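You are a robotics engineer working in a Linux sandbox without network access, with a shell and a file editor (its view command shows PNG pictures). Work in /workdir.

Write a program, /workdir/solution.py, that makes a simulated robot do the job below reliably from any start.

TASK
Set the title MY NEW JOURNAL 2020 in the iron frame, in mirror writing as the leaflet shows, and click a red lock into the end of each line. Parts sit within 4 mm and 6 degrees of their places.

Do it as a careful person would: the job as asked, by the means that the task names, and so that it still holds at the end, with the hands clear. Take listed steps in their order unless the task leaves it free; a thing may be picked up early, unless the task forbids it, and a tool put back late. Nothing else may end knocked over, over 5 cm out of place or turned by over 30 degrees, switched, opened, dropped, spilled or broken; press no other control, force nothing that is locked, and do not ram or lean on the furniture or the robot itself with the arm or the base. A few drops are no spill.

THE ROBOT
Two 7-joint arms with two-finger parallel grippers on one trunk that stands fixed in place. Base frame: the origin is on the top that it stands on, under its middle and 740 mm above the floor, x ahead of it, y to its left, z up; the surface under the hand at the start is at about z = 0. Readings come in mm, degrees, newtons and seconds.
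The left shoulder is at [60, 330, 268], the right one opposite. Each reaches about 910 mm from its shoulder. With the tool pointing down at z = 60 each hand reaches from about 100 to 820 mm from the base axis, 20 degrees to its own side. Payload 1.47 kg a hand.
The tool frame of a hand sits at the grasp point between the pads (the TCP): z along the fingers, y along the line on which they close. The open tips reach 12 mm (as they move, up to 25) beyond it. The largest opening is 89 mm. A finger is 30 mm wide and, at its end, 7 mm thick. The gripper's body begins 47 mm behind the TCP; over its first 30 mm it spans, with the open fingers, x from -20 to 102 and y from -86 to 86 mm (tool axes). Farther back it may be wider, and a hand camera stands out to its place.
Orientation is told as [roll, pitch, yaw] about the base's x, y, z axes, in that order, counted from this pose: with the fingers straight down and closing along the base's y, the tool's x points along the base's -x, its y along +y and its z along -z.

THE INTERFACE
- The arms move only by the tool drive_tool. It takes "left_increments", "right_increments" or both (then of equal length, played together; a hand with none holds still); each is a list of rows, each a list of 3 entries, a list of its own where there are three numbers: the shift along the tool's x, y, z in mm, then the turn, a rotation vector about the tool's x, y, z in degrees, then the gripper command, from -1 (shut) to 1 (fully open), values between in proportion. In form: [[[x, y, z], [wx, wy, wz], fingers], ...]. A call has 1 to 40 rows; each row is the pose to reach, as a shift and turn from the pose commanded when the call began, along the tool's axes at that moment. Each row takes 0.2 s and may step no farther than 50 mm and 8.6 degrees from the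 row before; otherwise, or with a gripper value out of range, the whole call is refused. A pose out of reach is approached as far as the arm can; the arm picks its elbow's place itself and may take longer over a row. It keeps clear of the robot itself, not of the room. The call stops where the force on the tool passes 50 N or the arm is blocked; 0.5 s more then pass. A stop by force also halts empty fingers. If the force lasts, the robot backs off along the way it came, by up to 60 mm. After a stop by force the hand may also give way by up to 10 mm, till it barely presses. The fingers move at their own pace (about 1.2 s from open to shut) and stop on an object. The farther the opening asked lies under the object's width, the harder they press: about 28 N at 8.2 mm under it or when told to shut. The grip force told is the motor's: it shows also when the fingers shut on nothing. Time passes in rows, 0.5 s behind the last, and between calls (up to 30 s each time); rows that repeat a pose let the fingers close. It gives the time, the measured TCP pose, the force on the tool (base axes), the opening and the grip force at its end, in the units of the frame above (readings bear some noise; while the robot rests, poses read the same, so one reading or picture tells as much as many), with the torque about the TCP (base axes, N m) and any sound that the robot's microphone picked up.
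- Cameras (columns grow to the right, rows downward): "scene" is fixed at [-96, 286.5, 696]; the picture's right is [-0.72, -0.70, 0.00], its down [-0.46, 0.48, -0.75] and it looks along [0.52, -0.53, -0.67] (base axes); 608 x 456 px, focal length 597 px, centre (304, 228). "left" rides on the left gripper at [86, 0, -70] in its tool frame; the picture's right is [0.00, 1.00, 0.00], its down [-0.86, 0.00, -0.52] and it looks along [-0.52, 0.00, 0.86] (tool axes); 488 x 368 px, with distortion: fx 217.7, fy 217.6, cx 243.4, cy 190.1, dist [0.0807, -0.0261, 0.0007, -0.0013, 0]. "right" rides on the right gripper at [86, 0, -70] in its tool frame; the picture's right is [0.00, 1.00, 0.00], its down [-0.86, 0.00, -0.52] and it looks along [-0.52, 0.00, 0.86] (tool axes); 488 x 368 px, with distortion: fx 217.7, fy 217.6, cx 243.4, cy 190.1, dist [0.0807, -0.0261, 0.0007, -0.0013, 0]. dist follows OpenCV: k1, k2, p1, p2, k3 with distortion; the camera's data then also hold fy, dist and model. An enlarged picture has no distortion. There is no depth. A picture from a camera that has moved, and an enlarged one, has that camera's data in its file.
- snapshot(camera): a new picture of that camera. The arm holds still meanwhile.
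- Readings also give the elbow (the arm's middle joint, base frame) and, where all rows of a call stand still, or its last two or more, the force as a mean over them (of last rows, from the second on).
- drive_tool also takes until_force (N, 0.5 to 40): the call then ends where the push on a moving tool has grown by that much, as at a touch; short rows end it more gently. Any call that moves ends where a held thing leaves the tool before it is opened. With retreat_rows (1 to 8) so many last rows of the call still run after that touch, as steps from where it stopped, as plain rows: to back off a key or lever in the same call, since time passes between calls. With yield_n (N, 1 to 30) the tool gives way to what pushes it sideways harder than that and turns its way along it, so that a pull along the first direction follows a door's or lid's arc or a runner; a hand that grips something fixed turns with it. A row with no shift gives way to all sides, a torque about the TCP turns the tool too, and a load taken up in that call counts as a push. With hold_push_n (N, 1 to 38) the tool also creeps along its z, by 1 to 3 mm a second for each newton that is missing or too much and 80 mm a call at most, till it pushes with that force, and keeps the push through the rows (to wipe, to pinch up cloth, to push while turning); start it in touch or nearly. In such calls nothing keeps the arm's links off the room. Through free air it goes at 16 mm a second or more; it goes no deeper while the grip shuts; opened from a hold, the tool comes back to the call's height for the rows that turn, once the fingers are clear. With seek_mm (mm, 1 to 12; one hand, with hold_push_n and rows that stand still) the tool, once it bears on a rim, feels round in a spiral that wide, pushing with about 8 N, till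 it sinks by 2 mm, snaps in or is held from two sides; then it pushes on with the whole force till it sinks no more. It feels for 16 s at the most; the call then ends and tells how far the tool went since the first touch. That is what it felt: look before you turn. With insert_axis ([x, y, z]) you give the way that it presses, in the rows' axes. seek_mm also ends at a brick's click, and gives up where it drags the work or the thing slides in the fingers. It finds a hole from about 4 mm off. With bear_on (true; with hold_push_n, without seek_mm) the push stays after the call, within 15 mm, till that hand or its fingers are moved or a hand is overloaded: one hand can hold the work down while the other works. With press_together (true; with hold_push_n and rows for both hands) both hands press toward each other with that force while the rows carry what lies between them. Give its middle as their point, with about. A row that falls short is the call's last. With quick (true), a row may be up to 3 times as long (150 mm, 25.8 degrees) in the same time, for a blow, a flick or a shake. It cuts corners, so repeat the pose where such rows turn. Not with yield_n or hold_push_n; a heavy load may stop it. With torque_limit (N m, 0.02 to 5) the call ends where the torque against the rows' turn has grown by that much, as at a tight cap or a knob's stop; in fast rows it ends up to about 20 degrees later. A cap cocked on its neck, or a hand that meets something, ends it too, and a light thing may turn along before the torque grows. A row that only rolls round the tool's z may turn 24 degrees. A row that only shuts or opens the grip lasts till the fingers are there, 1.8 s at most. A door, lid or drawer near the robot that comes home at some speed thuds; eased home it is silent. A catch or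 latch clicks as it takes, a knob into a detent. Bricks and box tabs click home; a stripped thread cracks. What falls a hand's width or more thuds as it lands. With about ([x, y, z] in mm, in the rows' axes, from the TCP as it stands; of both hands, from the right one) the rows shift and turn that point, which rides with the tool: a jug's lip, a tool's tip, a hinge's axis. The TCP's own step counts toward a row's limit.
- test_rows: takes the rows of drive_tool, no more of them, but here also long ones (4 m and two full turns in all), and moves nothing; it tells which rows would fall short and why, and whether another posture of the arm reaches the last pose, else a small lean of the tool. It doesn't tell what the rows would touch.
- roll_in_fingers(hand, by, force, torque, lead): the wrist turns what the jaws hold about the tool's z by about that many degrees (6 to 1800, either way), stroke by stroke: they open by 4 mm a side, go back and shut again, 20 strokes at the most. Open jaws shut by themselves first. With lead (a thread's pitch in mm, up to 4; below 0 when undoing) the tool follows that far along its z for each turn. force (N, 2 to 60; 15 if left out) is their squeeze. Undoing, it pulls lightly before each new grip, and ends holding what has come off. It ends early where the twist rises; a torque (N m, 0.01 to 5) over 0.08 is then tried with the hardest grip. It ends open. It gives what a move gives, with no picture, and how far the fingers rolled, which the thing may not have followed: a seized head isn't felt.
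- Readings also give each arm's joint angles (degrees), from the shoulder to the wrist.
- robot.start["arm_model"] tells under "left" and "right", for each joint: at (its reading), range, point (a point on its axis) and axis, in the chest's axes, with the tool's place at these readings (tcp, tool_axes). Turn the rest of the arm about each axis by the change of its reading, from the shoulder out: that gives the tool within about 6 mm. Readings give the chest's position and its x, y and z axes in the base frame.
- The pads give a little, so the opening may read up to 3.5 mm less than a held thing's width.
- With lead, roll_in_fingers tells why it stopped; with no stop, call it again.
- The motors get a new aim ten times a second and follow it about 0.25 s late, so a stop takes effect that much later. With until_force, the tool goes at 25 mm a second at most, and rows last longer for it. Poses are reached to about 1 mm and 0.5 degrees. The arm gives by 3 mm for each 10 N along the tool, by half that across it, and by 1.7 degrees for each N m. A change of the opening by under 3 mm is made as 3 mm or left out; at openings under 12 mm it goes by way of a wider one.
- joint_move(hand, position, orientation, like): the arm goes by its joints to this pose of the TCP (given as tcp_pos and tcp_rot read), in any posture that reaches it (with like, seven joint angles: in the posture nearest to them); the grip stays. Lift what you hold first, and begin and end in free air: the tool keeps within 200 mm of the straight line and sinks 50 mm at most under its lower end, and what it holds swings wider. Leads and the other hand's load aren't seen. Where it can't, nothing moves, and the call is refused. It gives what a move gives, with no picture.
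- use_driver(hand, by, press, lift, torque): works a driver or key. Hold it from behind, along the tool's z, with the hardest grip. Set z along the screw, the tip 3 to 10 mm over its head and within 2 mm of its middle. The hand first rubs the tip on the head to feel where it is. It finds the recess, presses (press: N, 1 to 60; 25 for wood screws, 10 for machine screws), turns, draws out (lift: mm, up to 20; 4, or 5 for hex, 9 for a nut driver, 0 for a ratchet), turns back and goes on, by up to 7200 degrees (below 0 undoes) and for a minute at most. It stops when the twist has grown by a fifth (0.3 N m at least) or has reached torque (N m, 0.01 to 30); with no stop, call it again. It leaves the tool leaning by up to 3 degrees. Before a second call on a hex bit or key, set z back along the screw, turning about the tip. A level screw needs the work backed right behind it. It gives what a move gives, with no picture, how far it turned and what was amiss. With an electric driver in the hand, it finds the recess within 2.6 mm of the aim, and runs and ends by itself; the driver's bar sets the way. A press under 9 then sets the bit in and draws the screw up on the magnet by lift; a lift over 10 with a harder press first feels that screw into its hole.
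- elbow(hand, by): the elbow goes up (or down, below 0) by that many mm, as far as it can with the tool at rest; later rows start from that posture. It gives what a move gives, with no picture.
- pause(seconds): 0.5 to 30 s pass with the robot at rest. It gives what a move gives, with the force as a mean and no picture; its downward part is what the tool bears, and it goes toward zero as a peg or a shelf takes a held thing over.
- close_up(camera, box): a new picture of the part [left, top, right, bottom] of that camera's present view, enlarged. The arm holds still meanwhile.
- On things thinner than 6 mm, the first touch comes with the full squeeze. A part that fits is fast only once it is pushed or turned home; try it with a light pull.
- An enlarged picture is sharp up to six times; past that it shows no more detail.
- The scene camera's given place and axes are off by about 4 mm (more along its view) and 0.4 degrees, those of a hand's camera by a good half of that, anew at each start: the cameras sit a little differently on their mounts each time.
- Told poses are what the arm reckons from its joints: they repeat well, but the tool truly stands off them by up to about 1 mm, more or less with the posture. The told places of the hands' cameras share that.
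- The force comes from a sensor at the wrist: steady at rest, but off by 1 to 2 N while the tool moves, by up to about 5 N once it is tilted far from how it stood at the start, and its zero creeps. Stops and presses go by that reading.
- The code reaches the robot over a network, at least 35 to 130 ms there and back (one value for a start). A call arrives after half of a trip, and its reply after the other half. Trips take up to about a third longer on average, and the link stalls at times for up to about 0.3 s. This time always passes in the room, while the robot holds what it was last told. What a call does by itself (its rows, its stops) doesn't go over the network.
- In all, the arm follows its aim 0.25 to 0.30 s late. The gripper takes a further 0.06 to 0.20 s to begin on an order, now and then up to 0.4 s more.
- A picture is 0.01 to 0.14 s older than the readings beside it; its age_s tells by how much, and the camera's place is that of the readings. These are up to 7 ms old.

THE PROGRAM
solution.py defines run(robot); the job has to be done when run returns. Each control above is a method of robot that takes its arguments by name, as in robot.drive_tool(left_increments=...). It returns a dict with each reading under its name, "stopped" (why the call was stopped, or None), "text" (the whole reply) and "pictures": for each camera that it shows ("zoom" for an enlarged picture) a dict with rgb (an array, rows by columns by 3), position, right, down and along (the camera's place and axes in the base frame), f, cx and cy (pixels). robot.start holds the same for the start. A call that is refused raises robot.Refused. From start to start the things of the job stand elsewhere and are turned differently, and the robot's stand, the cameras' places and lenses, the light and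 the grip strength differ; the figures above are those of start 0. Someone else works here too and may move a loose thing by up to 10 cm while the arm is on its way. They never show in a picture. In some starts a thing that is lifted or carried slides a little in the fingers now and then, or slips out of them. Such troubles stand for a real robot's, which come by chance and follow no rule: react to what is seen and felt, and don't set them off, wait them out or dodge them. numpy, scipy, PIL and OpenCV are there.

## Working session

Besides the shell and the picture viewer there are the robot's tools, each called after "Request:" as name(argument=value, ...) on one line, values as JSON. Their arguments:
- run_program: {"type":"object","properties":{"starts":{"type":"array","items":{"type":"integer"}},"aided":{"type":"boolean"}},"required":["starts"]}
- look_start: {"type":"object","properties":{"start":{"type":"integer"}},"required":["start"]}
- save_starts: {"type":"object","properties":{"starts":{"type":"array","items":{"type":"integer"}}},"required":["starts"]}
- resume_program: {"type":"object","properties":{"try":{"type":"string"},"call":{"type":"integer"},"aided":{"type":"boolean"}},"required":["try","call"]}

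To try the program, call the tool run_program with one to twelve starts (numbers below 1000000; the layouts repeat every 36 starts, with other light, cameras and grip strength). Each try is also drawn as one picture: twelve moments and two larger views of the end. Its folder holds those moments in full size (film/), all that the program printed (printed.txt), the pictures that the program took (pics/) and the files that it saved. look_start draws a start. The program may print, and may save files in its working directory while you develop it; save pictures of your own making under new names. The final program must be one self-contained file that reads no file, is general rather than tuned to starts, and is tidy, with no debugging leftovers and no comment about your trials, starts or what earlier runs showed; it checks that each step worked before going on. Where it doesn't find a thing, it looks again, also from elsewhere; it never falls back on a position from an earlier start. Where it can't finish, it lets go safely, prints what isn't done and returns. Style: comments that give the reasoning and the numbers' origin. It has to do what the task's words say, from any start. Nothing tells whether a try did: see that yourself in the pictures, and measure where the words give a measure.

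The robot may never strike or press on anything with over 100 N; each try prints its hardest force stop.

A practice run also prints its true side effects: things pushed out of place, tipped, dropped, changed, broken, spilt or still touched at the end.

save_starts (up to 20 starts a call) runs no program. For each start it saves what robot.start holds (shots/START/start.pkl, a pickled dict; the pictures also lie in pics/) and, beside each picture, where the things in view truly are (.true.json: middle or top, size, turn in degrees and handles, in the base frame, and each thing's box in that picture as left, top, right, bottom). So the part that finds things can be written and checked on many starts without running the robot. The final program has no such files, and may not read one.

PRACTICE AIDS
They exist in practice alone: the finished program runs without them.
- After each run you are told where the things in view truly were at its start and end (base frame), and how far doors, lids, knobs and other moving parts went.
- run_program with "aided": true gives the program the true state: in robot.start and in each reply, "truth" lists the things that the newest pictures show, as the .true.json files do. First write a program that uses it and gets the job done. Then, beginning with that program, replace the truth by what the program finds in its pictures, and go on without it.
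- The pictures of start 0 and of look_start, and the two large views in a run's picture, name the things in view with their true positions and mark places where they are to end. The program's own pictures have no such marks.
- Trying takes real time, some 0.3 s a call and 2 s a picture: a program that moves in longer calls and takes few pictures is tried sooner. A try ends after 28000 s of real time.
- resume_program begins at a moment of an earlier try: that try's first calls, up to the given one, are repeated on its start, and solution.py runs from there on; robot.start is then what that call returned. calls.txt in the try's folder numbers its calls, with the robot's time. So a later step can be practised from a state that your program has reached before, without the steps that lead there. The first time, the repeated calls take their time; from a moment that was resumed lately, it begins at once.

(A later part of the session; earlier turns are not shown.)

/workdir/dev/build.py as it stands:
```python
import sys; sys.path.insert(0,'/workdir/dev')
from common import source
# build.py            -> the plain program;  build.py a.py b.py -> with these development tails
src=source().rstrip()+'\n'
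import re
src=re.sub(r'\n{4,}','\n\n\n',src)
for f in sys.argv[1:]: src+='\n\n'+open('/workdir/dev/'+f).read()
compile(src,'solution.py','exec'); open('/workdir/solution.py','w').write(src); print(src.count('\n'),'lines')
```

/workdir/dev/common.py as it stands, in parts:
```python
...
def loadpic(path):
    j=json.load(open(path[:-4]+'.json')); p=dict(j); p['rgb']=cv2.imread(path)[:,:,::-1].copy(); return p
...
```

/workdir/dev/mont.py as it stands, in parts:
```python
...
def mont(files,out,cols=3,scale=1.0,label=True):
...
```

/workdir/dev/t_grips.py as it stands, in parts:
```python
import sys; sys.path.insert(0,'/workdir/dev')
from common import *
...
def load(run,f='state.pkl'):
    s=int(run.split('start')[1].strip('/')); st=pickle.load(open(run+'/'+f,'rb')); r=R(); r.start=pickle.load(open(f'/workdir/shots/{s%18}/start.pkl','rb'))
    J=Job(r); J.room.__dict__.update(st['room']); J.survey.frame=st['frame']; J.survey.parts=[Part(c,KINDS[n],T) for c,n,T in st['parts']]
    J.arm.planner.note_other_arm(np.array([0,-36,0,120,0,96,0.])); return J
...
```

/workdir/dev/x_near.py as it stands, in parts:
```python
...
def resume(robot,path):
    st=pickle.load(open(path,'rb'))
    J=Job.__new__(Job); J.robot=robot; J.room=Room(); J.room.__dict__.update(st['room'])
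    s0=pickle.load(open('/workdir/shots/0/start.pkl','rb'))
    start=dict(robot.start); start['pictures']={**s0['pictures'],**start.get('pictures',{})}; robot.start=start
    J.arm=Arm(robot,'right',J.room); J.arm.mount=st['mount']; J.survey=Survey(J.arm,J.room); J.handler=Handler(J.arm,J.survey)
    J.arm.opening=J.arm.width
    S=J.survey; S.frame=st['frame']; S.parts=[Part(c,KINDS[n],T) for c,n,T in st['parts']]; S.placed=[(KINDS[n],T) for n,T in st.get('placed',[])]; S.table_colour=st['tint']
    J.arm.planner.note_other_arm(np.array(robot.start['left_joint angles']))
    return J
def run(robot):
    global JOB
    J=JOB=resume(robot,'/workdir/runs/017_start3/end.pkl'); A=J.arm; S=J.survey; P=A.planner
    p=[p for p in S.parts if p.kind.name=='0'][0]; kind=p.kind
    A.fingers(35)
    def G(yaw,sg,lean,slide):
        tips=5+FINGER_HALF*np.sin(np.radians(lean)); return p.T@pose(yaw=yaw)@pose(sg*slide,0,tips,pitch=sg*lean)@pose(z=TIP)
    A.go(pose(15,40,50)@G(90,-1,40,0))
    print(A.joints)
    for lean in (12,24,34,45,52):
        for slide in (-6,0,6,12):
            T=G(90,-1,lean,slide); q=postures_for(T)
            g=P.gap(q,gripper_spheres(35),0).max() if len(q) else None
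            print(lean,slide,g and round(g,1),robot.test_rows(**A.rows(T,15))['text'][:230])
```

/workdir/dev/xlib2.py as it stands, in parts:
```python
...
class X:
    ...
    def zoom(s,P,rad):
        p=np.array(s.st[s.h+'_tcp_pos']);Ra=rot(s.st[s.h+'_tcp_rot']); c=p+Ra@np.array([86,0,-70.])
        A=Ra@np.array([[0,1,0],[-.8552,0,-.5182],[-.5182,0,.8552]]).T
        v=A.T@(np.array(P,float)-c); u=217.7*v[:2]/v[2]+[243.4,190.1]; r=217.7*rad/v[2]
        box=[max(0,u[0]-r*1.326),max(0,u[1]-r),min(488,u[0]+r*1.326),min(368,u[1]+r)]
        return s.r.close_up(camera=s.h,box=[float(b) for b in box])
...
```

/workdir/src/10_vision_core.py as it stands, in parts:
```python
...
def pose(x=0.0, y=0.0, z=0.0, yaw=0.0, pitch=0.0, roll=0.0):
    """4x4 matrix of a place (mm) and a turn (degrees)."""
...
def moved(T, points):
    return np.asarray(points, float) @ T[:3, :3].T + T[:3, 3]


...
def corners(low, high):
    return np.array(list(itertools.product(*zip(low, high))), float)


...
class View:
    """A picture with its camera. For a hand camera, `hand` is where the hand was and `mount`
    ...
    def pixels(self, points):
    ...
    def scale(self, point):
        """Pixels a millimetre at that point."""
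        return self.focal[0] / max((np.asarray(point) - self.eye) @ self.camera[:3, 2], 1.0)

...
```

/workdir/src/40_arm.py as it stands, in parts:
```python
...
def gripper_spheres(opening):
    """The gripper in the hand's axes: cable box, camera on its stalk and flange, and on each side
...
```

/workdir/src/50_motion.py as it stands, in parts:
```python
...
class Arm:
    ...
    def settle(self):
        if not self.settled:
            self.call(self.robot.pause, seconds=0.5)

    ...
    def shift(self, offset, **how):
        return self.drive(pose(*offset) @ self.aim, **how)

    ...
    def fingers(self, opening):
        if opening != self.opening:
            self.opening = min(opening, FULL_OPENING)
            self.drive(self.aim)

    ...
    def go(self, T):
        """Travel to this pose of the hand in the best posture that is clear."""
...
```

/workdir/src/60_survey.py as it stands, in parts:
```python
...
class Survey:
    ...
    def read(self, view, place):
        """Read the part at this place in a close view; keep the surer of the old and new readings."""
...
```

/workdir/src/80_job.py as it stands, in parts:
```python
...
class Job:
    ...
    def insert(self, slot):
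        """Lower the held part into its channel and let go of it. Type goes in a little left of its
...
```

View /workdir/v/a.png

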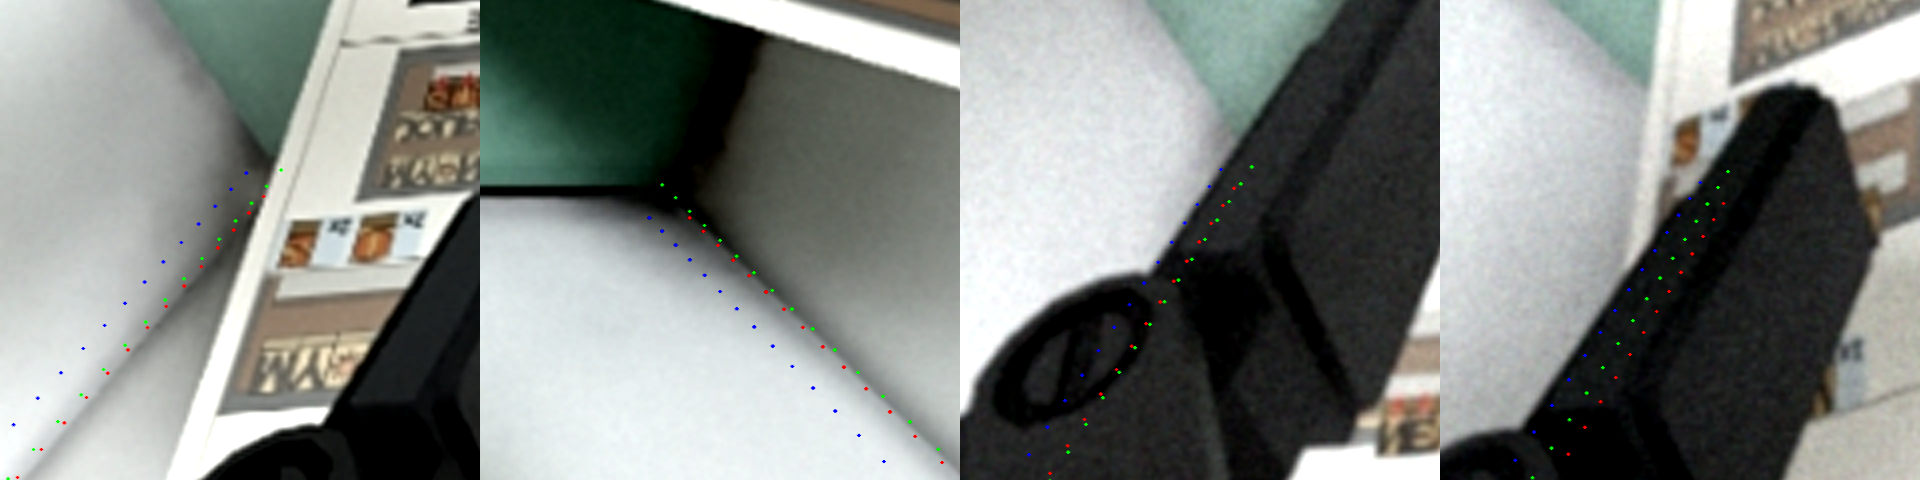

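```bash
cd /workdir; python3 - <<'E'
s=open('dev/x_near.py').read()
open('dev/x_resume.py','w').write(s[:s.index('def run')].replace("st['mount']; J.survey","st['mount']; J.survey"))
open('dev/x_wall.py','w').write('''
def run(robot):
    global JOB
    q=robot.start['right_tcp_pos']
    name=min(('019_start14','019_start16','019_start3'),key=lambda r:np.linalg.norm(pickle.load(open('/workdir/runs/%s/end.pkl'%r,'rb'))['frame'][:2,3]-q[:2]))
    J=JOB=resume(robot,'/workdir/runs/%s/end.pkl'%name); A=J.arm; R=J.room
    A.fingers(0)
    A.go(pose(340,R.wall+60,150,90,45)); print(A.joints)
    t=A.shift([0,-75,0],step=1.5,touch=2.5)
    tip=moved(A.measured,corners((-15.5,-7,-24.3),(15.5,7,-20)))[:,1].min()
    print(name,'wall est',R.wall,'touch',t,'tip y',tip.round(1),A.force)
    A.shift([0,70,0])
    if name=='019_start14':
        A.fingers(35); sc=View(pickle.load(open('/workdir/shots/14/start.pkl','rb'))['pictures']['scene'])
        for yaw,pitch,roll in ((-45,35,0),(135,-35,0),(45,0,35),(-135,0,-35)):
            try: A.go(pose(300,-60,250,yaw,pitch,roll))
            except NoWay as e: print(e); continue
            A.settle(); c=moved(A.measured,[0,0,70]); u=sc.pixels(c); h=130*sc.scale(c)
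            robot.close_up(camera='scene',box=[u[0]-h*1.33,u[1]-h,u[0]+h*1.33,u[1]+h]); print(A.measured.round(4).tolist(),A.joints.tolist())
''')
E
python3 dev/build.py x_resume.py x_wall.py log_tail.py; tail -n2 runs/019_start14/calls.txt runs/019_start16/calls.txt; tail -n3 runs/019_start14/log.txt runs/019_start16/log.txt | cut -c1-120
```

```text
1735 lines
==> runs/019_start14/calls.txt <==
287 454.7 s pause
288 454.8 s close_up

==> runs/019_start16/calls.txt <==
578 878.9 s pause
579 879.0 s close_up
==> runs/019_start14/log.txt <==
286 joint t454 [323.7,-118.8,170.2] [-0.1,-0.2,-89.9] F[-0.1,0.2,0.3] w38.7 q[12,-24,25,148,12,54,-62] dq[0,0,0,0,0,0,0]
287 pause t455 [324.0,-119.2,170.3] [-0.1,0.0,-89.9] F[-0.1,0.2,0.6] w38.7
288 close

==> runs/019_start16/log.txt <==
577 joint t878 [381.9,-261.4,170.2] [0.0,-0.1,-93.5] F[0.6,-1.0,0.7] w32.0 q[12,-24,0,150,0,54,-74] dq[1,0,0,0,0,0,0]
578 pause t879 [381.7,-261.4,169.7] [-0.1,-0.1,-93.5] F[0.3,-1.0,0.5] w32.0
579 close
```

Request:
resume_program(try="019_start14", call=287)

```text
start 14: the program ran to its end; ended at 493 s after 18 calls; force stops 0; side effects: none; picture: runs/020_start14/film.png
truly, at the start (base frame, mm): iron type frame middle [325.0, -120.0, 9.0], turned -90.0 degrees; letter m block middle [175.0, -193.0, 12.0], turned 150.0 degrees; letter y block middle [438.0, -49.0, 12.0], turned -122.0 degrees; star block middle [308.0, -408.0, 12.0], turned -89.0 degrees; letter n block middle [433.0, 83.0, 12.0], turned -133.0 degrees; letter e block middle [232.0, 70.0, 12.0], turned 172.0 degrees; letter w block middle [163.0, -115.0, 12.0], turned -132.0 degrees; letter j block middle [189.0, 1.0, 12.0], turned 98.0 degrees; letter o block middle [344.0, 121.0, 12.0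], turned -45.0 degrees; letter u block middle [421.0, -401.0, 12.0], turned -90.0 degrees; letter r block middle [416.0, 185.0, 12.0], turned -158.0 degrees; letter n block middle [283.0, 30.0, 12.0], turned -170.0 degrees; letter a block middle [335.0, -337.0, 12.0], turned 71.0 degrees; letter l block middle [89.0, -83.0, 12.0], turned 88.0 degrees; figure two block middle [192.0, -262.0, 12.0], turned 71.0 degrees; figure nought block middle [355.0, -254.0, 12.0], turned 131.0 degrees
truly, at the end (base frame, mm): iron type frame middle [325.0, -120.0, 9.0], turned -90.0 degrees; letter m block middle [372.0, -184.0, 20.0], turned -90.0 degrees; letter y block middle [372.0, -162.0, 20.0], turned -90.0 degrees; star block middle [372.0, -141.0, 20.0], turned -90.0 degrees; letter n block middle [433.0, 83.0, 12.0], turned -133.0 degrees; letter e block middle [372.0, -101.0, 20.0], turned -90.0 degrees; letter w block middle [372.0, -76.0, 20.0], turned -90.0 degrees; letter j block middle [325.0, -190.0, 20.0], turned -90.0 degrees; letter o block middle [325.0, -170.0, 20.0], turned 90.0 degrees; letter u block middle [505.0, -350.0, 12.0], turned -85.0 degrees; letter r block middle [416.0, 185.0, 12.0], turned -158.0 degrees; letter n block middle [372.0, -121.0, 20.0], turned 90.0 degrees; letter a block middle [335.0, -337.0, 12.0], turned 71.0 degrees; letter l block middle [89.0, -83.0, 12.0], turned 88.0 degrees; figure two block middle [192.0, -262.0, 12.0], turned 71.0 degrees; figure nought block middle [355.0, -254.0, 12.0], turned 131.0 degrees
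[  8.3 -21.9   4.1 159.  -48.1  64.4 132.1]
019_start14 wall est -477.5 touch True tip y -491.2 [-0.9  1.5  0.7]
[[0.5782, 0.7083, 0.4049, 300.1], [-0.5802, 0.7059, -0.4063, -59.6], [-0.5736, 0.0, 0.8192, 250.3], [0.0, 0.0, 0.0, 1.0]] [31.6, -16.3, -3.2, 134.0, 33.6, 76.0, -118.6]
[[-0.5802, -0.7066, 0.4051, 300.0], [0.5782, -0.7076, -0.4061, -59.7], [0.5736, -0.0014, 0.8192, 250.4], [0.0, 0.0, 0.0, 1.0]] [29.9, -16.3, -1.6, 133.9, 34.0, 76.3, 60.9]
[[0.7071, -0.5792, 0.4056, 300.1], [0.7071, 0.5778, -0.4076, -60.1], [0.0017, 0.575, 0.8181, 250.1], [0.0, 0.0, 0.0, 1.0]] [28.2, -16.3, -0.2, 134.0, 34.4, 76.6, 150.4]
[[-0.7083, 0.5768, 0.4069, 300.3], [-0.7059, -0.5817, -0.4043, -59.9], [0.0035, -0.5736, 0.8191, 250.0], [0.0, 0.0, 0.0, 1.0]] [32.9, -16.2, -4.4, 133.9, 33.3, 75.9, -28.3]
calls 18 real 23 s cpu 2
```

Request:
resume_program(try="019_start16", call=578)

```text
start 16: the program ran to its end; ended at 892 s after 4 calls; force stops 0; side effects: none; picture: runs/021_start16/film.png
truly, at the start (base frame, mm): iron type frame middle [382.0, -263.0, 9.0], turned -93.0 degrees; letter m block middle [67.0, -71.0, 12.0], turned 55.0 degrees; letter y block middle [500.0, -532.0, 12.0], turned -148.0 degrees; star block middle [393.0, -394.0, 12.0], turned 63.0 degrees; letter n block middle [494.0, -46.0, 12.0], turned -79.0 degrees; letter e block middle [495.0, -162.0, 12.0], turned -19.0 degrees; letter w block middle [312.0, -442.0, 12.0], turned 40.0 degrees; letter j block middle [551.0, 3.0, 12.0], turned 5.0 degrees; letter o block middle [182.0, -87.0, 12.0], turned 170.0 degrees; letter u block middle [313.0, -524.0, 12.0], turned -148.0 degrees; letter r block middle [202.0, -200.0, 12.0], turned -114.0 degrees; letter n block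 middle [395.0, -110.0, 12.0], turned 163.0 degrees; letter a block middle [413.0, -550.0, 12.0], turned -12.0 degrees; figure two block middle [219.0, -443.0, 12.0], turned -53.0 degrees; figure nought block middle [423.0, -451.0, 12.0], turned 105.0 degrees; figure two block middle [443.0, 28.0, 12.0], turned -39.0 degrees
truly, at the end (base frame, mm): iron type frame middle [382.0, -263.0, 9.0], turned -93.0 degrees; letter m block middle [425.0, -330.0, 20.0], turned -93.0 degrees; letter y block middle [427.0, -308.0, 20.0], turned -93.0 degrees; star block middle [428.0, -287.0, 20.0], turned 87.0 degrees; letter n block middle [383.0, -252.0, 20.0], turned 87.0 degrees; letter e block middle [430.0, -247.0, 20.0], turned -93.0 degrees; letter w block middle [432.0, -222.0, 20.0], turned -94.0 degrees; letter j block middle [378.0, -333.0, 20.0], turned -93.0 degrees; letter o block middle [379.0, -314.0, 20.0], turned -93.0 degrees; letter u block middle [380.0, -293.0, 20.0], turned -93.0 degrees; letter r block middle [381.0, -273.0, 20.0], turned -93.0 degrees; letter n block middle [429.0, -266.0, 20.0], turned 87.0 degrees; letter a block middle [384.0, -232.0, 20.0], turned -93.0 degrees; letter l block middle [385.0, -211.0, 20.0], turned -94.0 degrees; figure two block middle [333.0, -306.0, 20.0], turned -94.0 degrees; figure nought block middle [334.0, -282.0, 20.0], turned 86.0 degrees
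[-31.3 -20.    7.9 159.3 -66.9  41.7 119.8]
019_start16 wall est -627.5 touch True tip y -641.2 [-0.5 -0.9  0.2]
calls 4 real 9 s cpu 1
```

```bash
cd /workdir; cat > dev/t_grip_model.py <<'E'
import sys; sys.path.insert(0,'/workdir/dev')
from t_grips import *
run='runs/020_start14'; fs=sorted(glob.glob(run+'/pics/*zoom.png')); L=[l for l in open(run+'/printed.txt') if l.startswith('[[')]; ims=[]
for f,l in zip(fs[-4:],L):
    T=np.array(eval(l[:l.index(']]')+2])); v=View(loadpic(f)); K=1.5
    im=cv2.resize(v.rgb[:,:,::-1],None,fx=K,fy=K,interpolation=cv2.INTER_CUBIC); im=np.uint8(255*(im/255.)**.6)
    for b in gripper_spheres(35):
        c=moved(T,b[:3]); u=(v.pixels(c)+.5)*K; cv2.circle(im,(int(u[0]),int(u[1])),int(b[3]*v.scale(c)*K),(0,0,255),1,cv2.LINE_AA)
    ims.append(im[:,130:-130])
mont(ims,'/workdir/v/a.png',2,1)
E
python3 dev/t_grip_model.py
```

```text
(no output)
```

View /workdir/v/a.png

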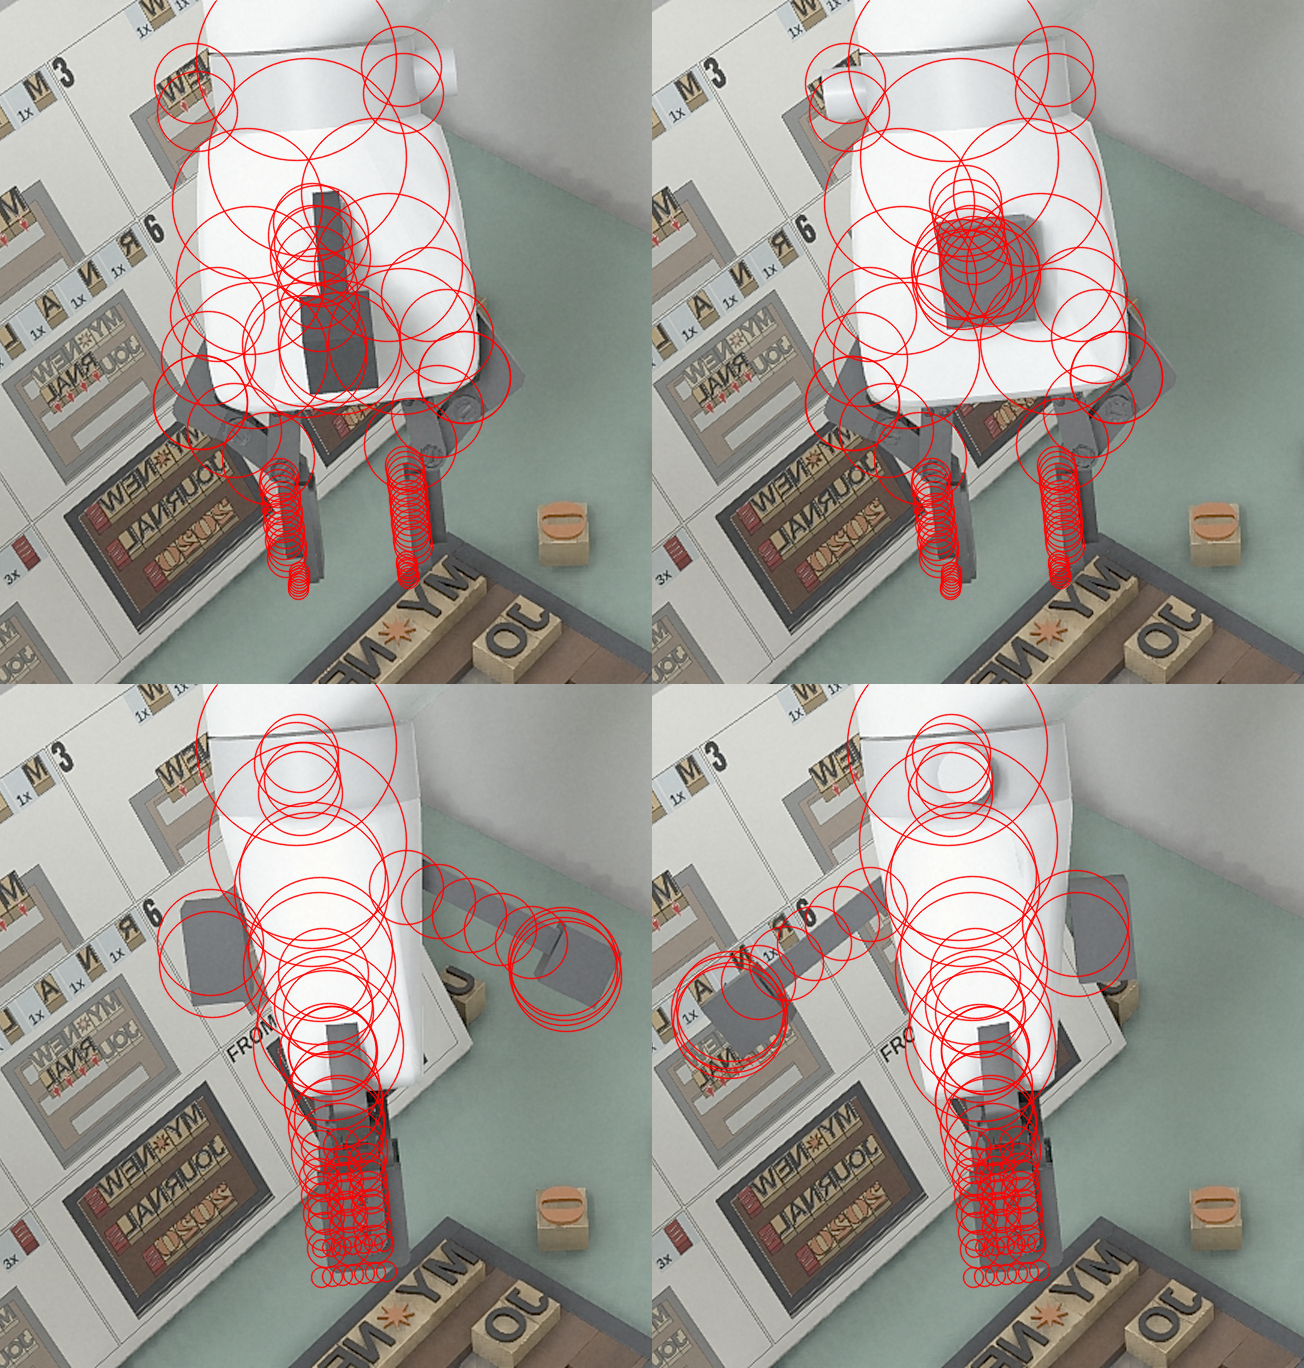

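```bash
cd /workdir; wc -l src/*; cat src/00_head.py src/10_vision_core.py src/20_parts.py
```

```text
   14 src/00_head.py
  170 src/10_vision_core.py
  200 src/20_parts.py
   87 src/25_frame.py
   70 src/30_room.py
  136 src/40_arm.py
  122 src/45_routes.py
  167 src/50_motion.py
  243 src/60_survey.py
  210 src/70_hands.py
  220 src/80_job.py
 1639 total
import collections
import contextlib
import copy
import functools
import itertools

import cv2
import numpy as np
from scipy.ndimage import (distance_transform_edt, grey_closing, maximum_filter, maximum_filter1d,
                           minimum_filter1d)
from scipy.optimize import least_squares
from scipy.sparse.csgraph import dijkstra
from scipy.spatial.transform import Rotation

# ---------------------------------------------------------------- geometry

def pose(x=0.0, y=0.0, z=0.0, yaw=0.0, pitch=0.0, roll=0.0):
    """4x4 matrix of a place (mm) and a turn (degrees)."""
    (cy, cp, cr), (sy, sp, sr) = (f(np.radians([yaw, pitch, roll])) for f in (np.cos, np.sin))
    return np.array([[cy * cp, cy * sp * sr - sy * cr, cy * sp * cr + sy * sr, x],
                     [sy * cp, sy * sp * sr + cy * cr, sy * sp * cr - cy * sr, y],
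                     [-sp, cp * sr, cp * cr, z],
                     [0.0, 0.0, 0.0, 1.0]])


def moved(T, points):
    return np.asarray(points, float) @ T[:3, :3].T + T[:3, 3]


def yaw_of(T):
    return float(np.degrees(np.arctan2(T[1, 0], T[0, 0])))


def wrap(angle, period=360.0):
    return (angle + period / 2) % period - period / 2


def corners(low, high):
    return np.array(list(itertools.product(*zip(low, high))), float)


# "Hand" poses have z up along the wrist and x away from the camera, so that their roll, pitch
# and yaw are the numbers the robot tells. FLIP takes them to the tool's own axes and back.
FLIP = np.diag([-1.0, 1.0, -1.0, 1.0])


def hand_pose(reading, side="right"):
    return pose(*reading[side + "_tcp_pos"], *reading[side + "_tcp_rot"][::-1])


# ---------------------------------------------------------------- pictures

# The hand camera as the robot's description gives it: 86 mm out, 70 mm back, leaning in by 31 deg.
CAMERA_ON_HAND = FLIP @ np.array([[0, -0.8552, -0.5182, 86], [1, 0, 0, 0],
                                  [0, -0.5182, 0.8552, -70], [0, 0, 0, 1]])


class View:
    """A picture with its camera. For a hand camera, `hand` is where the hand was and `mount`
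    (shift and turn in the camera's axes) is how far the camera sits off its told place."""

    def __init__(self, picture, mount=None):
        self.rgb = picture["rgb"]
        self.size = np.array(self.rgb.shape[1::-1])
        self.focal = np.array([picture["f"], picture.get("fy", picture["f"])], float)
        self.centre = np.array([picture["cx"], picture["cy"]], float) - 0.5   # pixel middles
        self.dist = picture.get("dist")
        self.told = np.eye(4)
        self.told[:3] = np.array([picture[k] for k in ("right", "down", "along", "position")]).T
        self.hand = self.told @ np.linalg.inv(CAMERA_ON_HAND)
        self.remount(mount)
        self.blurred = {}

    def remount(self, mount):
        self.camera = self.told if mount is None else self.told @ pose(*mount)
        self.eye = self.camera[:3, 3]
        return self

    def from_hand(self, hand):
        """The same camera as an enlarged picture has it, without distortion, for a hand there."""
        view = copy.copy(self)
        view.hand, view.told, view.dist = hand, hand @ CAMERA_ON_HAND, None
        return view.remount(None)

    def pixels(self, points):
        v = (np.asarray(points, float) - self.eye) @ self.camera[:3, :3]
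        xy = v[..., :2] / np.maximum(v[..., 2:], 1e-3)
        if self.dist is not None:
            k1, k2, p1, p2 = self.dist[:4]
            x, y = xy[..., 0], xy[..., 1]
            r = np.minimum(x * x + y * y, 2.5)       # the polynomial folds back farther out
            s = 1 + k1 * r + k2 * r * r
            xy = np.stack([x * s + 2 * p1 * x * y + p2 * (r + 2 * x * x),
                           y * s + 2 * p2 * x * y + p1 * (r + 2 * y * y)], -1)
        return xy * self.focal + self.centre

    def inside(self, uv, border=3):
        return np.all((uv >= border) & (uv <= self.size - 1 - border), axis=-1)

    def scale(self, point):
        """Pixels a millimetre at that point."""
        return self.focal[0] / max((np.asarray(point) - self.eye) @ self.camera[:3, 2], 1.0)

    def tones(self, blur):
        """The smoothed picture as brightness and two colour differences."""
        blur = round(max(blur, 0.5), 1)
        if blur not in self.blurred:
            r, g, b = cv2.split(cv2.GaussianBlur(self.rgb.astype(np.float32), (0, 0), blur))
            self.blurred[blur] = cv2.merge([(r + g + b) / 3, 1.5 * (r - g), g - b])
        return self.blurred[blur]

    def cover(self, solids, grow=2):
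        """Mask of the pixels that these convex solids (arrays of corners) hide."""
        mask = np.zeros(self.rgb.shape[:2], np.uint8)
        for solid in solids:
            if np.min((solid - self.eye) @ self.camera[:3, 2]) > 20:    # else beside or behind the camera
                cv2.fillConvexPoly(mask, cv2.convexHull(self.pixels(solid).round().astype(np.int32)), 1)
        return cv2.dilate(mask, np.ones((2 * grow + 1,) * 2, np.uint8))


def lookup(image, uv):
    """Bilinear values of the image at an array (rows x columns x 2) of pixel places."""
    uv = np.clip(uv, -1e4, 1e4).astype(np.float32)
    return cv2.remap(image, uv[..., 0], uv[..., 1], cv2.INTER_LINEAR, borderMode=cv2.BORDER_REPLICATE)


def along(segments, spacing):
    """Points spread over segments (n x 2 x 3) and the direction of the segment at each."""
    points, tangents = [], []
    for a, b in np.asarray(segments, float):
        length = np.linalg.norm(b - a)
        n = max(1, round(length / spacing))
        points.append(a + np.outer((np.arange(n) + 0.5) / n, b - a))
        tangents.append(np.tile((b - a) / length, (n, 1)))
    return np.concatenate(points), np.concatenate(tangents)


def fit_edges(shots, to_pixels, guess, spread, reaches):
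    """Pull a wire model onto the edges in some pictures (Gauss-Newton with Cauchy weights).

    shots: (view, model points, their tangents, pixels a mm); to_pixels(params, view, points)
    projects the model; spread: how far each parameter is expected to be off the guess; reaches:
    how far (mm) to search for an edge in each round. Gives the parameters and the share of
    model points that end on an edge."""
    guess, spread = np.array(guess, float), np.array(spread, float)
    params, support = guess.copy(), 0.0
    for reach in reaches:
        slopes, gaps, weights, widths = [], [], [], []
        for view, points, tangents, scale in shots:
            if not len(points):
                continue
            uv = to_pixels(params, view, points)
            t = to_pixels(params, view, points + 0.1 * tangents) - uv
            normal = t[:, ::-1] * [1, -1] / (np.linalg.norm(t, axis=1, keepdims=True) + 1e-9)
            half = max(reach * scale, 2.0)
            steps = np.linspace(-half, half, 25)
            image = view.tones(min(half / 6, 2.5))
            line = uv[:, None] + steps[:, None] * normal[:, None]
            across = max(1.0, half / 12) * normal[:, None]
            ahead, behind = lookup(image, line + across), lookup(image, line - across)
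            strength = np.linalg.norm(ahead - behind, axis=2) / (ahead[..., :1].mean(axis=1) + 12)
            # The nearer of two like edges wins; a parabola gives its place between the steps.
            best = np.clip(np.argmax(np.sqrt(strength) * np.exp(-0.5 * (steps / half) ** 2)
                                     * (strength >= maximum_filter1d(strength, 3, axis=1)), axis=1), 1, 23)
            a, b, c = (strength[np.arange(len(uv)), best + k] for k in (-1, 0, 1))
            offset = np.clip(0.5 * (a - c) / np.minimum(a - 2 * b + c, -1e-6), -1, 1)
            found = (b >= a) & (b >= c) & view.inside(uv)
            nudged = [to_pixels(params + d, view, points) - uv for d in 0.02 * np.eye(len(params))]
            slopes.append(np.einsum("knd,nd->nk", nudged, normal) / 0.02 / scale)
            gaps.append((steps[best] + offset * half / 12) / scale)
            weights.append(found * np.clip((b - 0.02) / 0.12, 0, 1))    # 0.02: grain; 0.14: clear
            widths.append(np.full(len(uv), half / scale / 3))
        if not slopes:
            break
        slope, gap, weight, width = (np.concatenate(v) for v in (slopes, gaps, weights, widths))
        step = np.zeros(len(params))
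        for _ in range(4):
            miss = (gap - slope @ step) / width
            w = weight / (1 + miss ** 2) / (2 * width) ** 2
            step = np.linalg.solve(slope.T @ (slope * w[:, None]) + np.diag(spread ** -2.0),
                                   slope.T @ (w * gap) + (guess - params) / spread ** 2)
        params += step
        support = float(np.mean(np.sqrt(weight) * (np.abs(miss) < 1.5)))
    return params, support
# ---------------------------------------------------------------- the parts

# Width of each block (mm) and the outline of its raised face as seen from above, that is in
# mirror writing, in tenths of a mm about the block's middle; "/" begins another loop. Measured
# in enlarged pictures. "#" is the red lock with its three ribs; 1 and 9 are spare type.
FACES = {
    "M": (22.6, "-102,102 -45,102 0,-43 45,102 102,102 102,-102 64,-102 64,57 15,-102 -15,-102 "
                "-64,57 -64,-102 -102,-102"),
    "Y": (20.8, "-92,102 -47,102 0,17 47,102 92,102 21,-18 21,-102 -21,-102 -21,-18"),
    "*": (21.2, "0,95 15,36 67,67 36,15 95,0 36,-15 67,-67 15,-36 0,-95 -15,-36 -67,-67 -36,-15 "
                "-95,0 -36,15 -67,67 -15,36"),
    "N": (19.6, "-86,102 -47,102 -47,-44 35,102 86,102 86,-102 47,-102 47,44 -35,-102 -86,-102"),
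    "E": (18.8, "-76,102 82,102 82,-102 -82,-102 -82,-68 39,-68 39,-18 -67,-18 -67,18 39,18 39,68 "
                "-76,68"),
    "W": (29.7, "-137,102 -93,102 -59,-50 -22,102 22,102 59,-50 93,102 137,102 86,-102 35,-102 0,45 "
                "-35,-102 -86,-102"),
    "J": (15.8, "-67,102 15,102 15,68 -24,68 -24,-42 -16,-63 2,-69 19,-61 26,-38 67,-44 57,-76 "
                "35,-96 0,-102 -36,-95 -59,-74 -67,-40"),
    "O": (22.0, "0,103 45,95 77,71 95,35 99,0 95,-35 77,-71 45,-95 0,-103 -45,-95 -77,-71 -95,-35 "
                "-99,0 -95,35 -77,71 -45,95 / 0,70 34,59 52,32 56,0 52,-32 34,-59 0,-70 -34,-59 "
                "-52,-32 -56,0 -52,32 -34,59"),
    "U": (19.6, "-87,102 -44,102 -44,-28 -32,-59 0,-68 32,-59 44,-28 44,102 87,102 87,-28 75,-69 "
                "46,-94 0,-102 -46,-94 -75,-69 -87,-28"),
    "R": (20.9, "93,102 -15,102 -57,94 -80,71 -86,40 -74,6 -43,-17 -93,-102 -45,-102 -3,-25 50,-25 "
                "50,-102 93,-102 / 50,68 -14,68 -35,60 -42,40 -35,18 -14,9 50,9"),
    "A": (21.8, "-25,102 25,102 97,-102 54,-102 36,-50 -36,-50 -54,-102 -97,-102 / 0,66 26,-17 -26,-17"),
    "L": (17.5, "76,102 33,102 33,-68 -76,-68 -76,-102 76,-102"),
    "2": (22.1, "-72,99 -94,62 -86,30 -52,0 50,-61 -59,-61 -77,-51 -90,-23 -99,-23 -94,-115 95,-115 "
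                "95,-74 31,-27 -1,5 -17,35 -20,77 -10,97 5,107 32,104 42,86 27,76 28,50 49,36 77,36 "
                "98,55 97,82 64,108 25,116 -36,113"),
    "0": (26.6, "0,116 45,112 85,92 113,54 122,0 113,-54 85,-92 45,-112 0,-116 -45,-112 -85,-92 "
                "-113,-54 -122,0 -113,54 -85,92 -45,112 / 0,108 26,98 35,70 35,-70 26,-98 0,-108 "
                "-26,-98 -35,-70 -35,70 -26,98"),
    "1": (17.8, "-47,116 -11,116 77,104 77,96 35,96 35,-101 77,-105 77,-116 -77,-116 -77,-105 -47,-101"),
    "9": (25.0, "-86,92 -109,55 -114,3 -102,-51 -78,-84 -50,-103 0,-116 64,-110 100,-90 108,-65 "
                "87,-37 52,-36 33,-53 33,-72 48,-85 32,-106 5,-105 -15,-86 -26,-37 -24,-16 15,-30 "
                "54,-30 90,-17 113,14 112,60 96,88 67,107 32,116 -32,116 -57,109 / 3,105 25,98 32,80 "
                "31,1 12,-16 -15,-7 -25,15 -25,84 -16,97"),
    "#": (16.0, "-60,68 60,68 60,52 -60,52 / -60,8 60,8 60,-8 -60,-8 / -60,-52 60,-52 60,-68 -60,-68"),
}
LOCK = "#"
SURE = 0.45             # wrong readings of a face stay under 0.4
DEPTH = 26.0            # of every part, across the line


class Kind:
    """One sort of part. Its axes: x along the line, y to the letter's head, z up from its foot."""

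    def __init__(self, name):
        self.name = name
        self.width, outline = FACES[name]
        self.body, self.height = (18.2, 19.0) if name == LOCK else (20.0, 23.2)
        self.period = 180 if name in "*NO0#" else 360      # these look the same upside down
        self.loops = [np.array([p.split(",") for p in loop.split()], float) / 10
                      for loop in outline.split("/")]
        half = np.array([self.width, DEPTH]) / 2
        self.rim = half * [[-1, -1], [1, -1], [1, 1], [-1, 1]]
        self.corners = corners([*-half, 0], [*half, self.height])
        self.raster = self.drawn(self.loops, 0, 4)

    @staticmethod
    def drawn(loops, yaw, per_mm):
        """The loops, turned and filled, on a square 42 mm wide (rows along y)."""
        turn, n = pose(yaw=yaw)[:2, :2], 42 * per_mm
        image = np.zeros((n, n), np.uint8)
        cv2.fillPoly(image, [np.int32((loop @ turn.T * per_mm + n / 2 - 0.5) * 16) for loop in loops],
                     1, shift=4)
        return image

    def raised(self, points):
        """Whether the face stands up at these places."""
        cell = np.clip(points[..., :2] * 4 + 84, 0, 167).astype(int)
        return self.raster[cell[..., 1], cell[..., 0]] > 0

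    def shaded(self, points, eye):
        """Whether the raised face hides these points of the body's top from the eye."""
        ray = (eye - points) / max(eye[2] - self.body, 1.0) * (self.height - self.body)
        return np.any([self.raised(points + k * ray) for k in (0.25, 0.5, 0.75, 1.0)], axis=0)

    def edges(self, eye):
        """Points and tangents of the edges that show from the eye (given in the part's axes)."""
        ends = np.roll(self.rim, -1, axis=0)
        outward = [(0, -1), (1, 0), (0, 1), (-1, 0)]
        shown = [np.dot(n, eye[:2] - a) > 0.06 * eye[2] for n, a in zip(outward, self.rim)]
        box = [[(*a, z), (*b, z)] for a, b, side in zip(self.rim, ends, shown)
               for z in ((0, self.body) if side else (self.body,))]
        box += [[(*a, 0), (*a, self.body)] for k, a in enumerate(self.rim) if shown[k] or shown[k - 1]]
        face = [[(*a, self.height), (*b, self.height)]
                for loop in self.loops for a, b in zip(loop, np.roll(loop, -1, axis=0))]
        (p_box, t_box), (p_face, t_face) = along(box, 1.0), along(face, 1.3)
        seen = (p_box[:, 2] < self.body) | ~self.shaded(p_box, eye)
        # The foot of the relief is an edge of its own where its wall shows 0.7 mm wide or more.
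        foot = p_face - [0, 0, self.height - self.body]
        ray = (eye - foot) / max(eye[2] - self.body, 1.0) * (self.height - self.body)
        wall = (np.abs(np.cross(ray, t_face)[:, 2]) > 0.7) & ~self.shaded(foot, eye)
        return (np.concatenate([p_box[seen], p_face, foot[wall]]),
                np.concatenate([t_box[seen], t_face, t_face[wall]]))

    def likeness(self, view, T):
        """How well the face's shape parts the colours on top into two (0 to 1). It holds for
        black, orange or glaring faces alike."""
        x, y = np.meshgrid(np.arange(0.7 - self.width / 2, self.width / 2 - 0.6, 0.5),
                           np.arange(0.7 - DEPTH / 2, DEPTH / 2 - 0.6, 0.5))
        points = np.dstack([x, y, np.full_like(x, self.body)])
        face = self.raised(points)
        bare = ~face & ~self.shaded(points, moved(np.linalg.inv(T), view.eye))
        points[face, 2] = self.height
        uv = view.pixels(moved(T, points))
        if view.inside(uv).mean() < 0.9 or bare.sum() < 30:
            return 0.0
        colours = lookup(view.tones(0.3 * view.scale(T[:3, 3])), uv) * TONE_WEIGHTS
        a, b = colours[face], colours[bare]
        between = np.sum((a.mean(axis=0) - b.mean(axis=0)) ** 2) / 4
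        return float(between / (between + (a.var(axis=0).sum() + b.var(axis=0).sum()) / 2 + 4))


KINDS = {name: Kind(name) for name in FACES}
WIDE_REACHES = (3, 2.2, 1.6, 1.1, 0.7, 0.5)
TONE_WEIGHTS = np.float32([0.6, 1, 1])     # shadows change the brightness more than the hue


@functools.cache
def templates():
    """Every kind at every 6 degrees on a 1 mm grid: pictures of its top and of its face."""
    keys = [(kind, yaw) for kind in KINDS.values() for yaw in range(0, kind.period, 6)]

    def coarse(loops, yaw):
        return Kind.drawn(loops, yaw, 4).reshape(42, 4, 42, 4).mean(axis=(1, 3), dtype=np.float32)

    return (keys, np.array([coarse([kind.rim * 0.96], yaw) for kind, yaw in keys]),
            np.array([coarse(kind.loops, yaw) for kind, yaw in keys]))


def fit_part(view, kind, T, spread, reaches=(1.6, 1.1, 0.7, 0.5)):
    """Refine a part's pose on its edges; spread says how free x, y, z, yaw, pitch and roll are.
    Also gives the share of the edges that were found."""
    points, tangents = kind.edges(moved(np.linalg.inv(T), view.eye))
    params, support = fit_edges([(view, points, tangents, view.scale(T[:3, 3]))],
                                lambda p, v, q: v.pixels(moved(T @ pose(*p), q)),
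                                np.zeros(6), np.maximum(spread, 1e-3), reaches)
    return T @ pose(*params), support


def refit_part(view, kind, T):
    """The same for a part that stands on a level top within about 5 mm of T."""
    return max((fit_part(view, kind, T @ pose(x, y), (3, 3, 0, 4, 0, 0), WIDE_REACHES)
                for x, y in ((0, 0), (3, 0), (-3, 0), (0, 3), (0, -3))), key=lambda fit: fit[1])


def read_face(view, plane, search):
    """Rank the kinds that may stand near the origin of `plane` (a pose, z up from the part's foot)
    by how much of the colour spread on their top their face explains: (score, kind, pose)."""
    keys, tops, faces = templates()
    level, relief = KINDS["M"].body, KINDS["M"].height - KINDS["M"].body
    eye = moved(np.linalg.inv(plane), view.eye)
    # Seen aslant, the relief and its walls cover the top farther on, away from the eye.
    lettered = np.array([kind.name != LOCK for kind, _ in keys])
    faces, stack = faces.copy(), faces[lettered].reshape(-1, 42)
    smears = [cv2.warpAffine(part, np.array([[1, 0, dx], [0, 1, dy]]), part.shape[::-1])
              for dx, dy in np.outer((0, 0.33, 0.67, 1), -eye[:2] * relief / (eye[2] - level))
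              for part in np.array_split(stack, 2)]                 # OpenCV takes 32767 rows at most
    faces[lettered] = np.concatenate(smears).reshape(4, -1, 42, 42).max(axis=0)
    tops, faces = tops.reshape(len(keys), -1), faces.reshape(len(keys), -1)
    area = tops.sum(axis=1)
    faces -= ((faces * tops).sum(axis=1) / area)[:, None]
    faces *= tops / np.sqrt((faces ** 2 * tops).sum(axis=1, keepdims=True))

    grid = np.arange(-21 - search, 21 + search) + 0.5
    points = np.dstack([*np.meshgrid(grid, grid), np.full((len(grid),) * 2, level)])
    image = lookup(view.tones(0.45 * view.scale(plane[:3, 3])), view.pixels(moved(plane, points)))
    image = (image - image.mean(axis=(0, 1))) * TONE_WEIGHTS
    image = np.dstack([image, (image ** 2).sum(axis=2)])
    patches = np.lib.stride_tricks.sliding_window_view(image, (42, 42), axis=(0, 1))
    patches = patches.transpose(2, 0, 1, 3, 4).reshape(4, -1, 42 * 42)
    sums = patches @ tops.T
    spread = sums[3] - (sums[:3] ** 2).sum(axis=0) / area
    score = ((patches[:3] @ faces.T) ** 2).sum(axis=0) / (spread + 10 * area)
    best = {}
    for k in np.argsort(-score.max(axis=0)):
        kind, yaw = keys[k]
        if kind not in best:
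            row, column = divmod(score[:, k].argmax(), 2 * search + 1)
            shown = kind.height if kind.name == LOCK else level
            seen = np.array([column - search, row - search, level])
            x, y, _ = eye + (seen - eye) * (eye[2] - shown) / (eye[2] - level)
            best[kind] = (score[:, k].max(), kind, plane @ pose(x, y, 0, yaw))
    return list(best.values())


def recognise(view, plane):
    """The part that stands near the origin of `plane`: (certainty from 0 to 1, kind, pose)."""
    results = []
    for search in (7, 15):      # under glare only a side of the block shows its colour
        for _, kind, T in read_face(view, plane, search)[:5]:
            T, support = fit_part(view, kind, T, (2, 2, 0, 4, 0, 0))
            results.append((kind.likeness(view, T) * support, kind, T))
        best = max(results, key=lambda result: result[0])
        if best[0] > SURE:
            break
    return best
```

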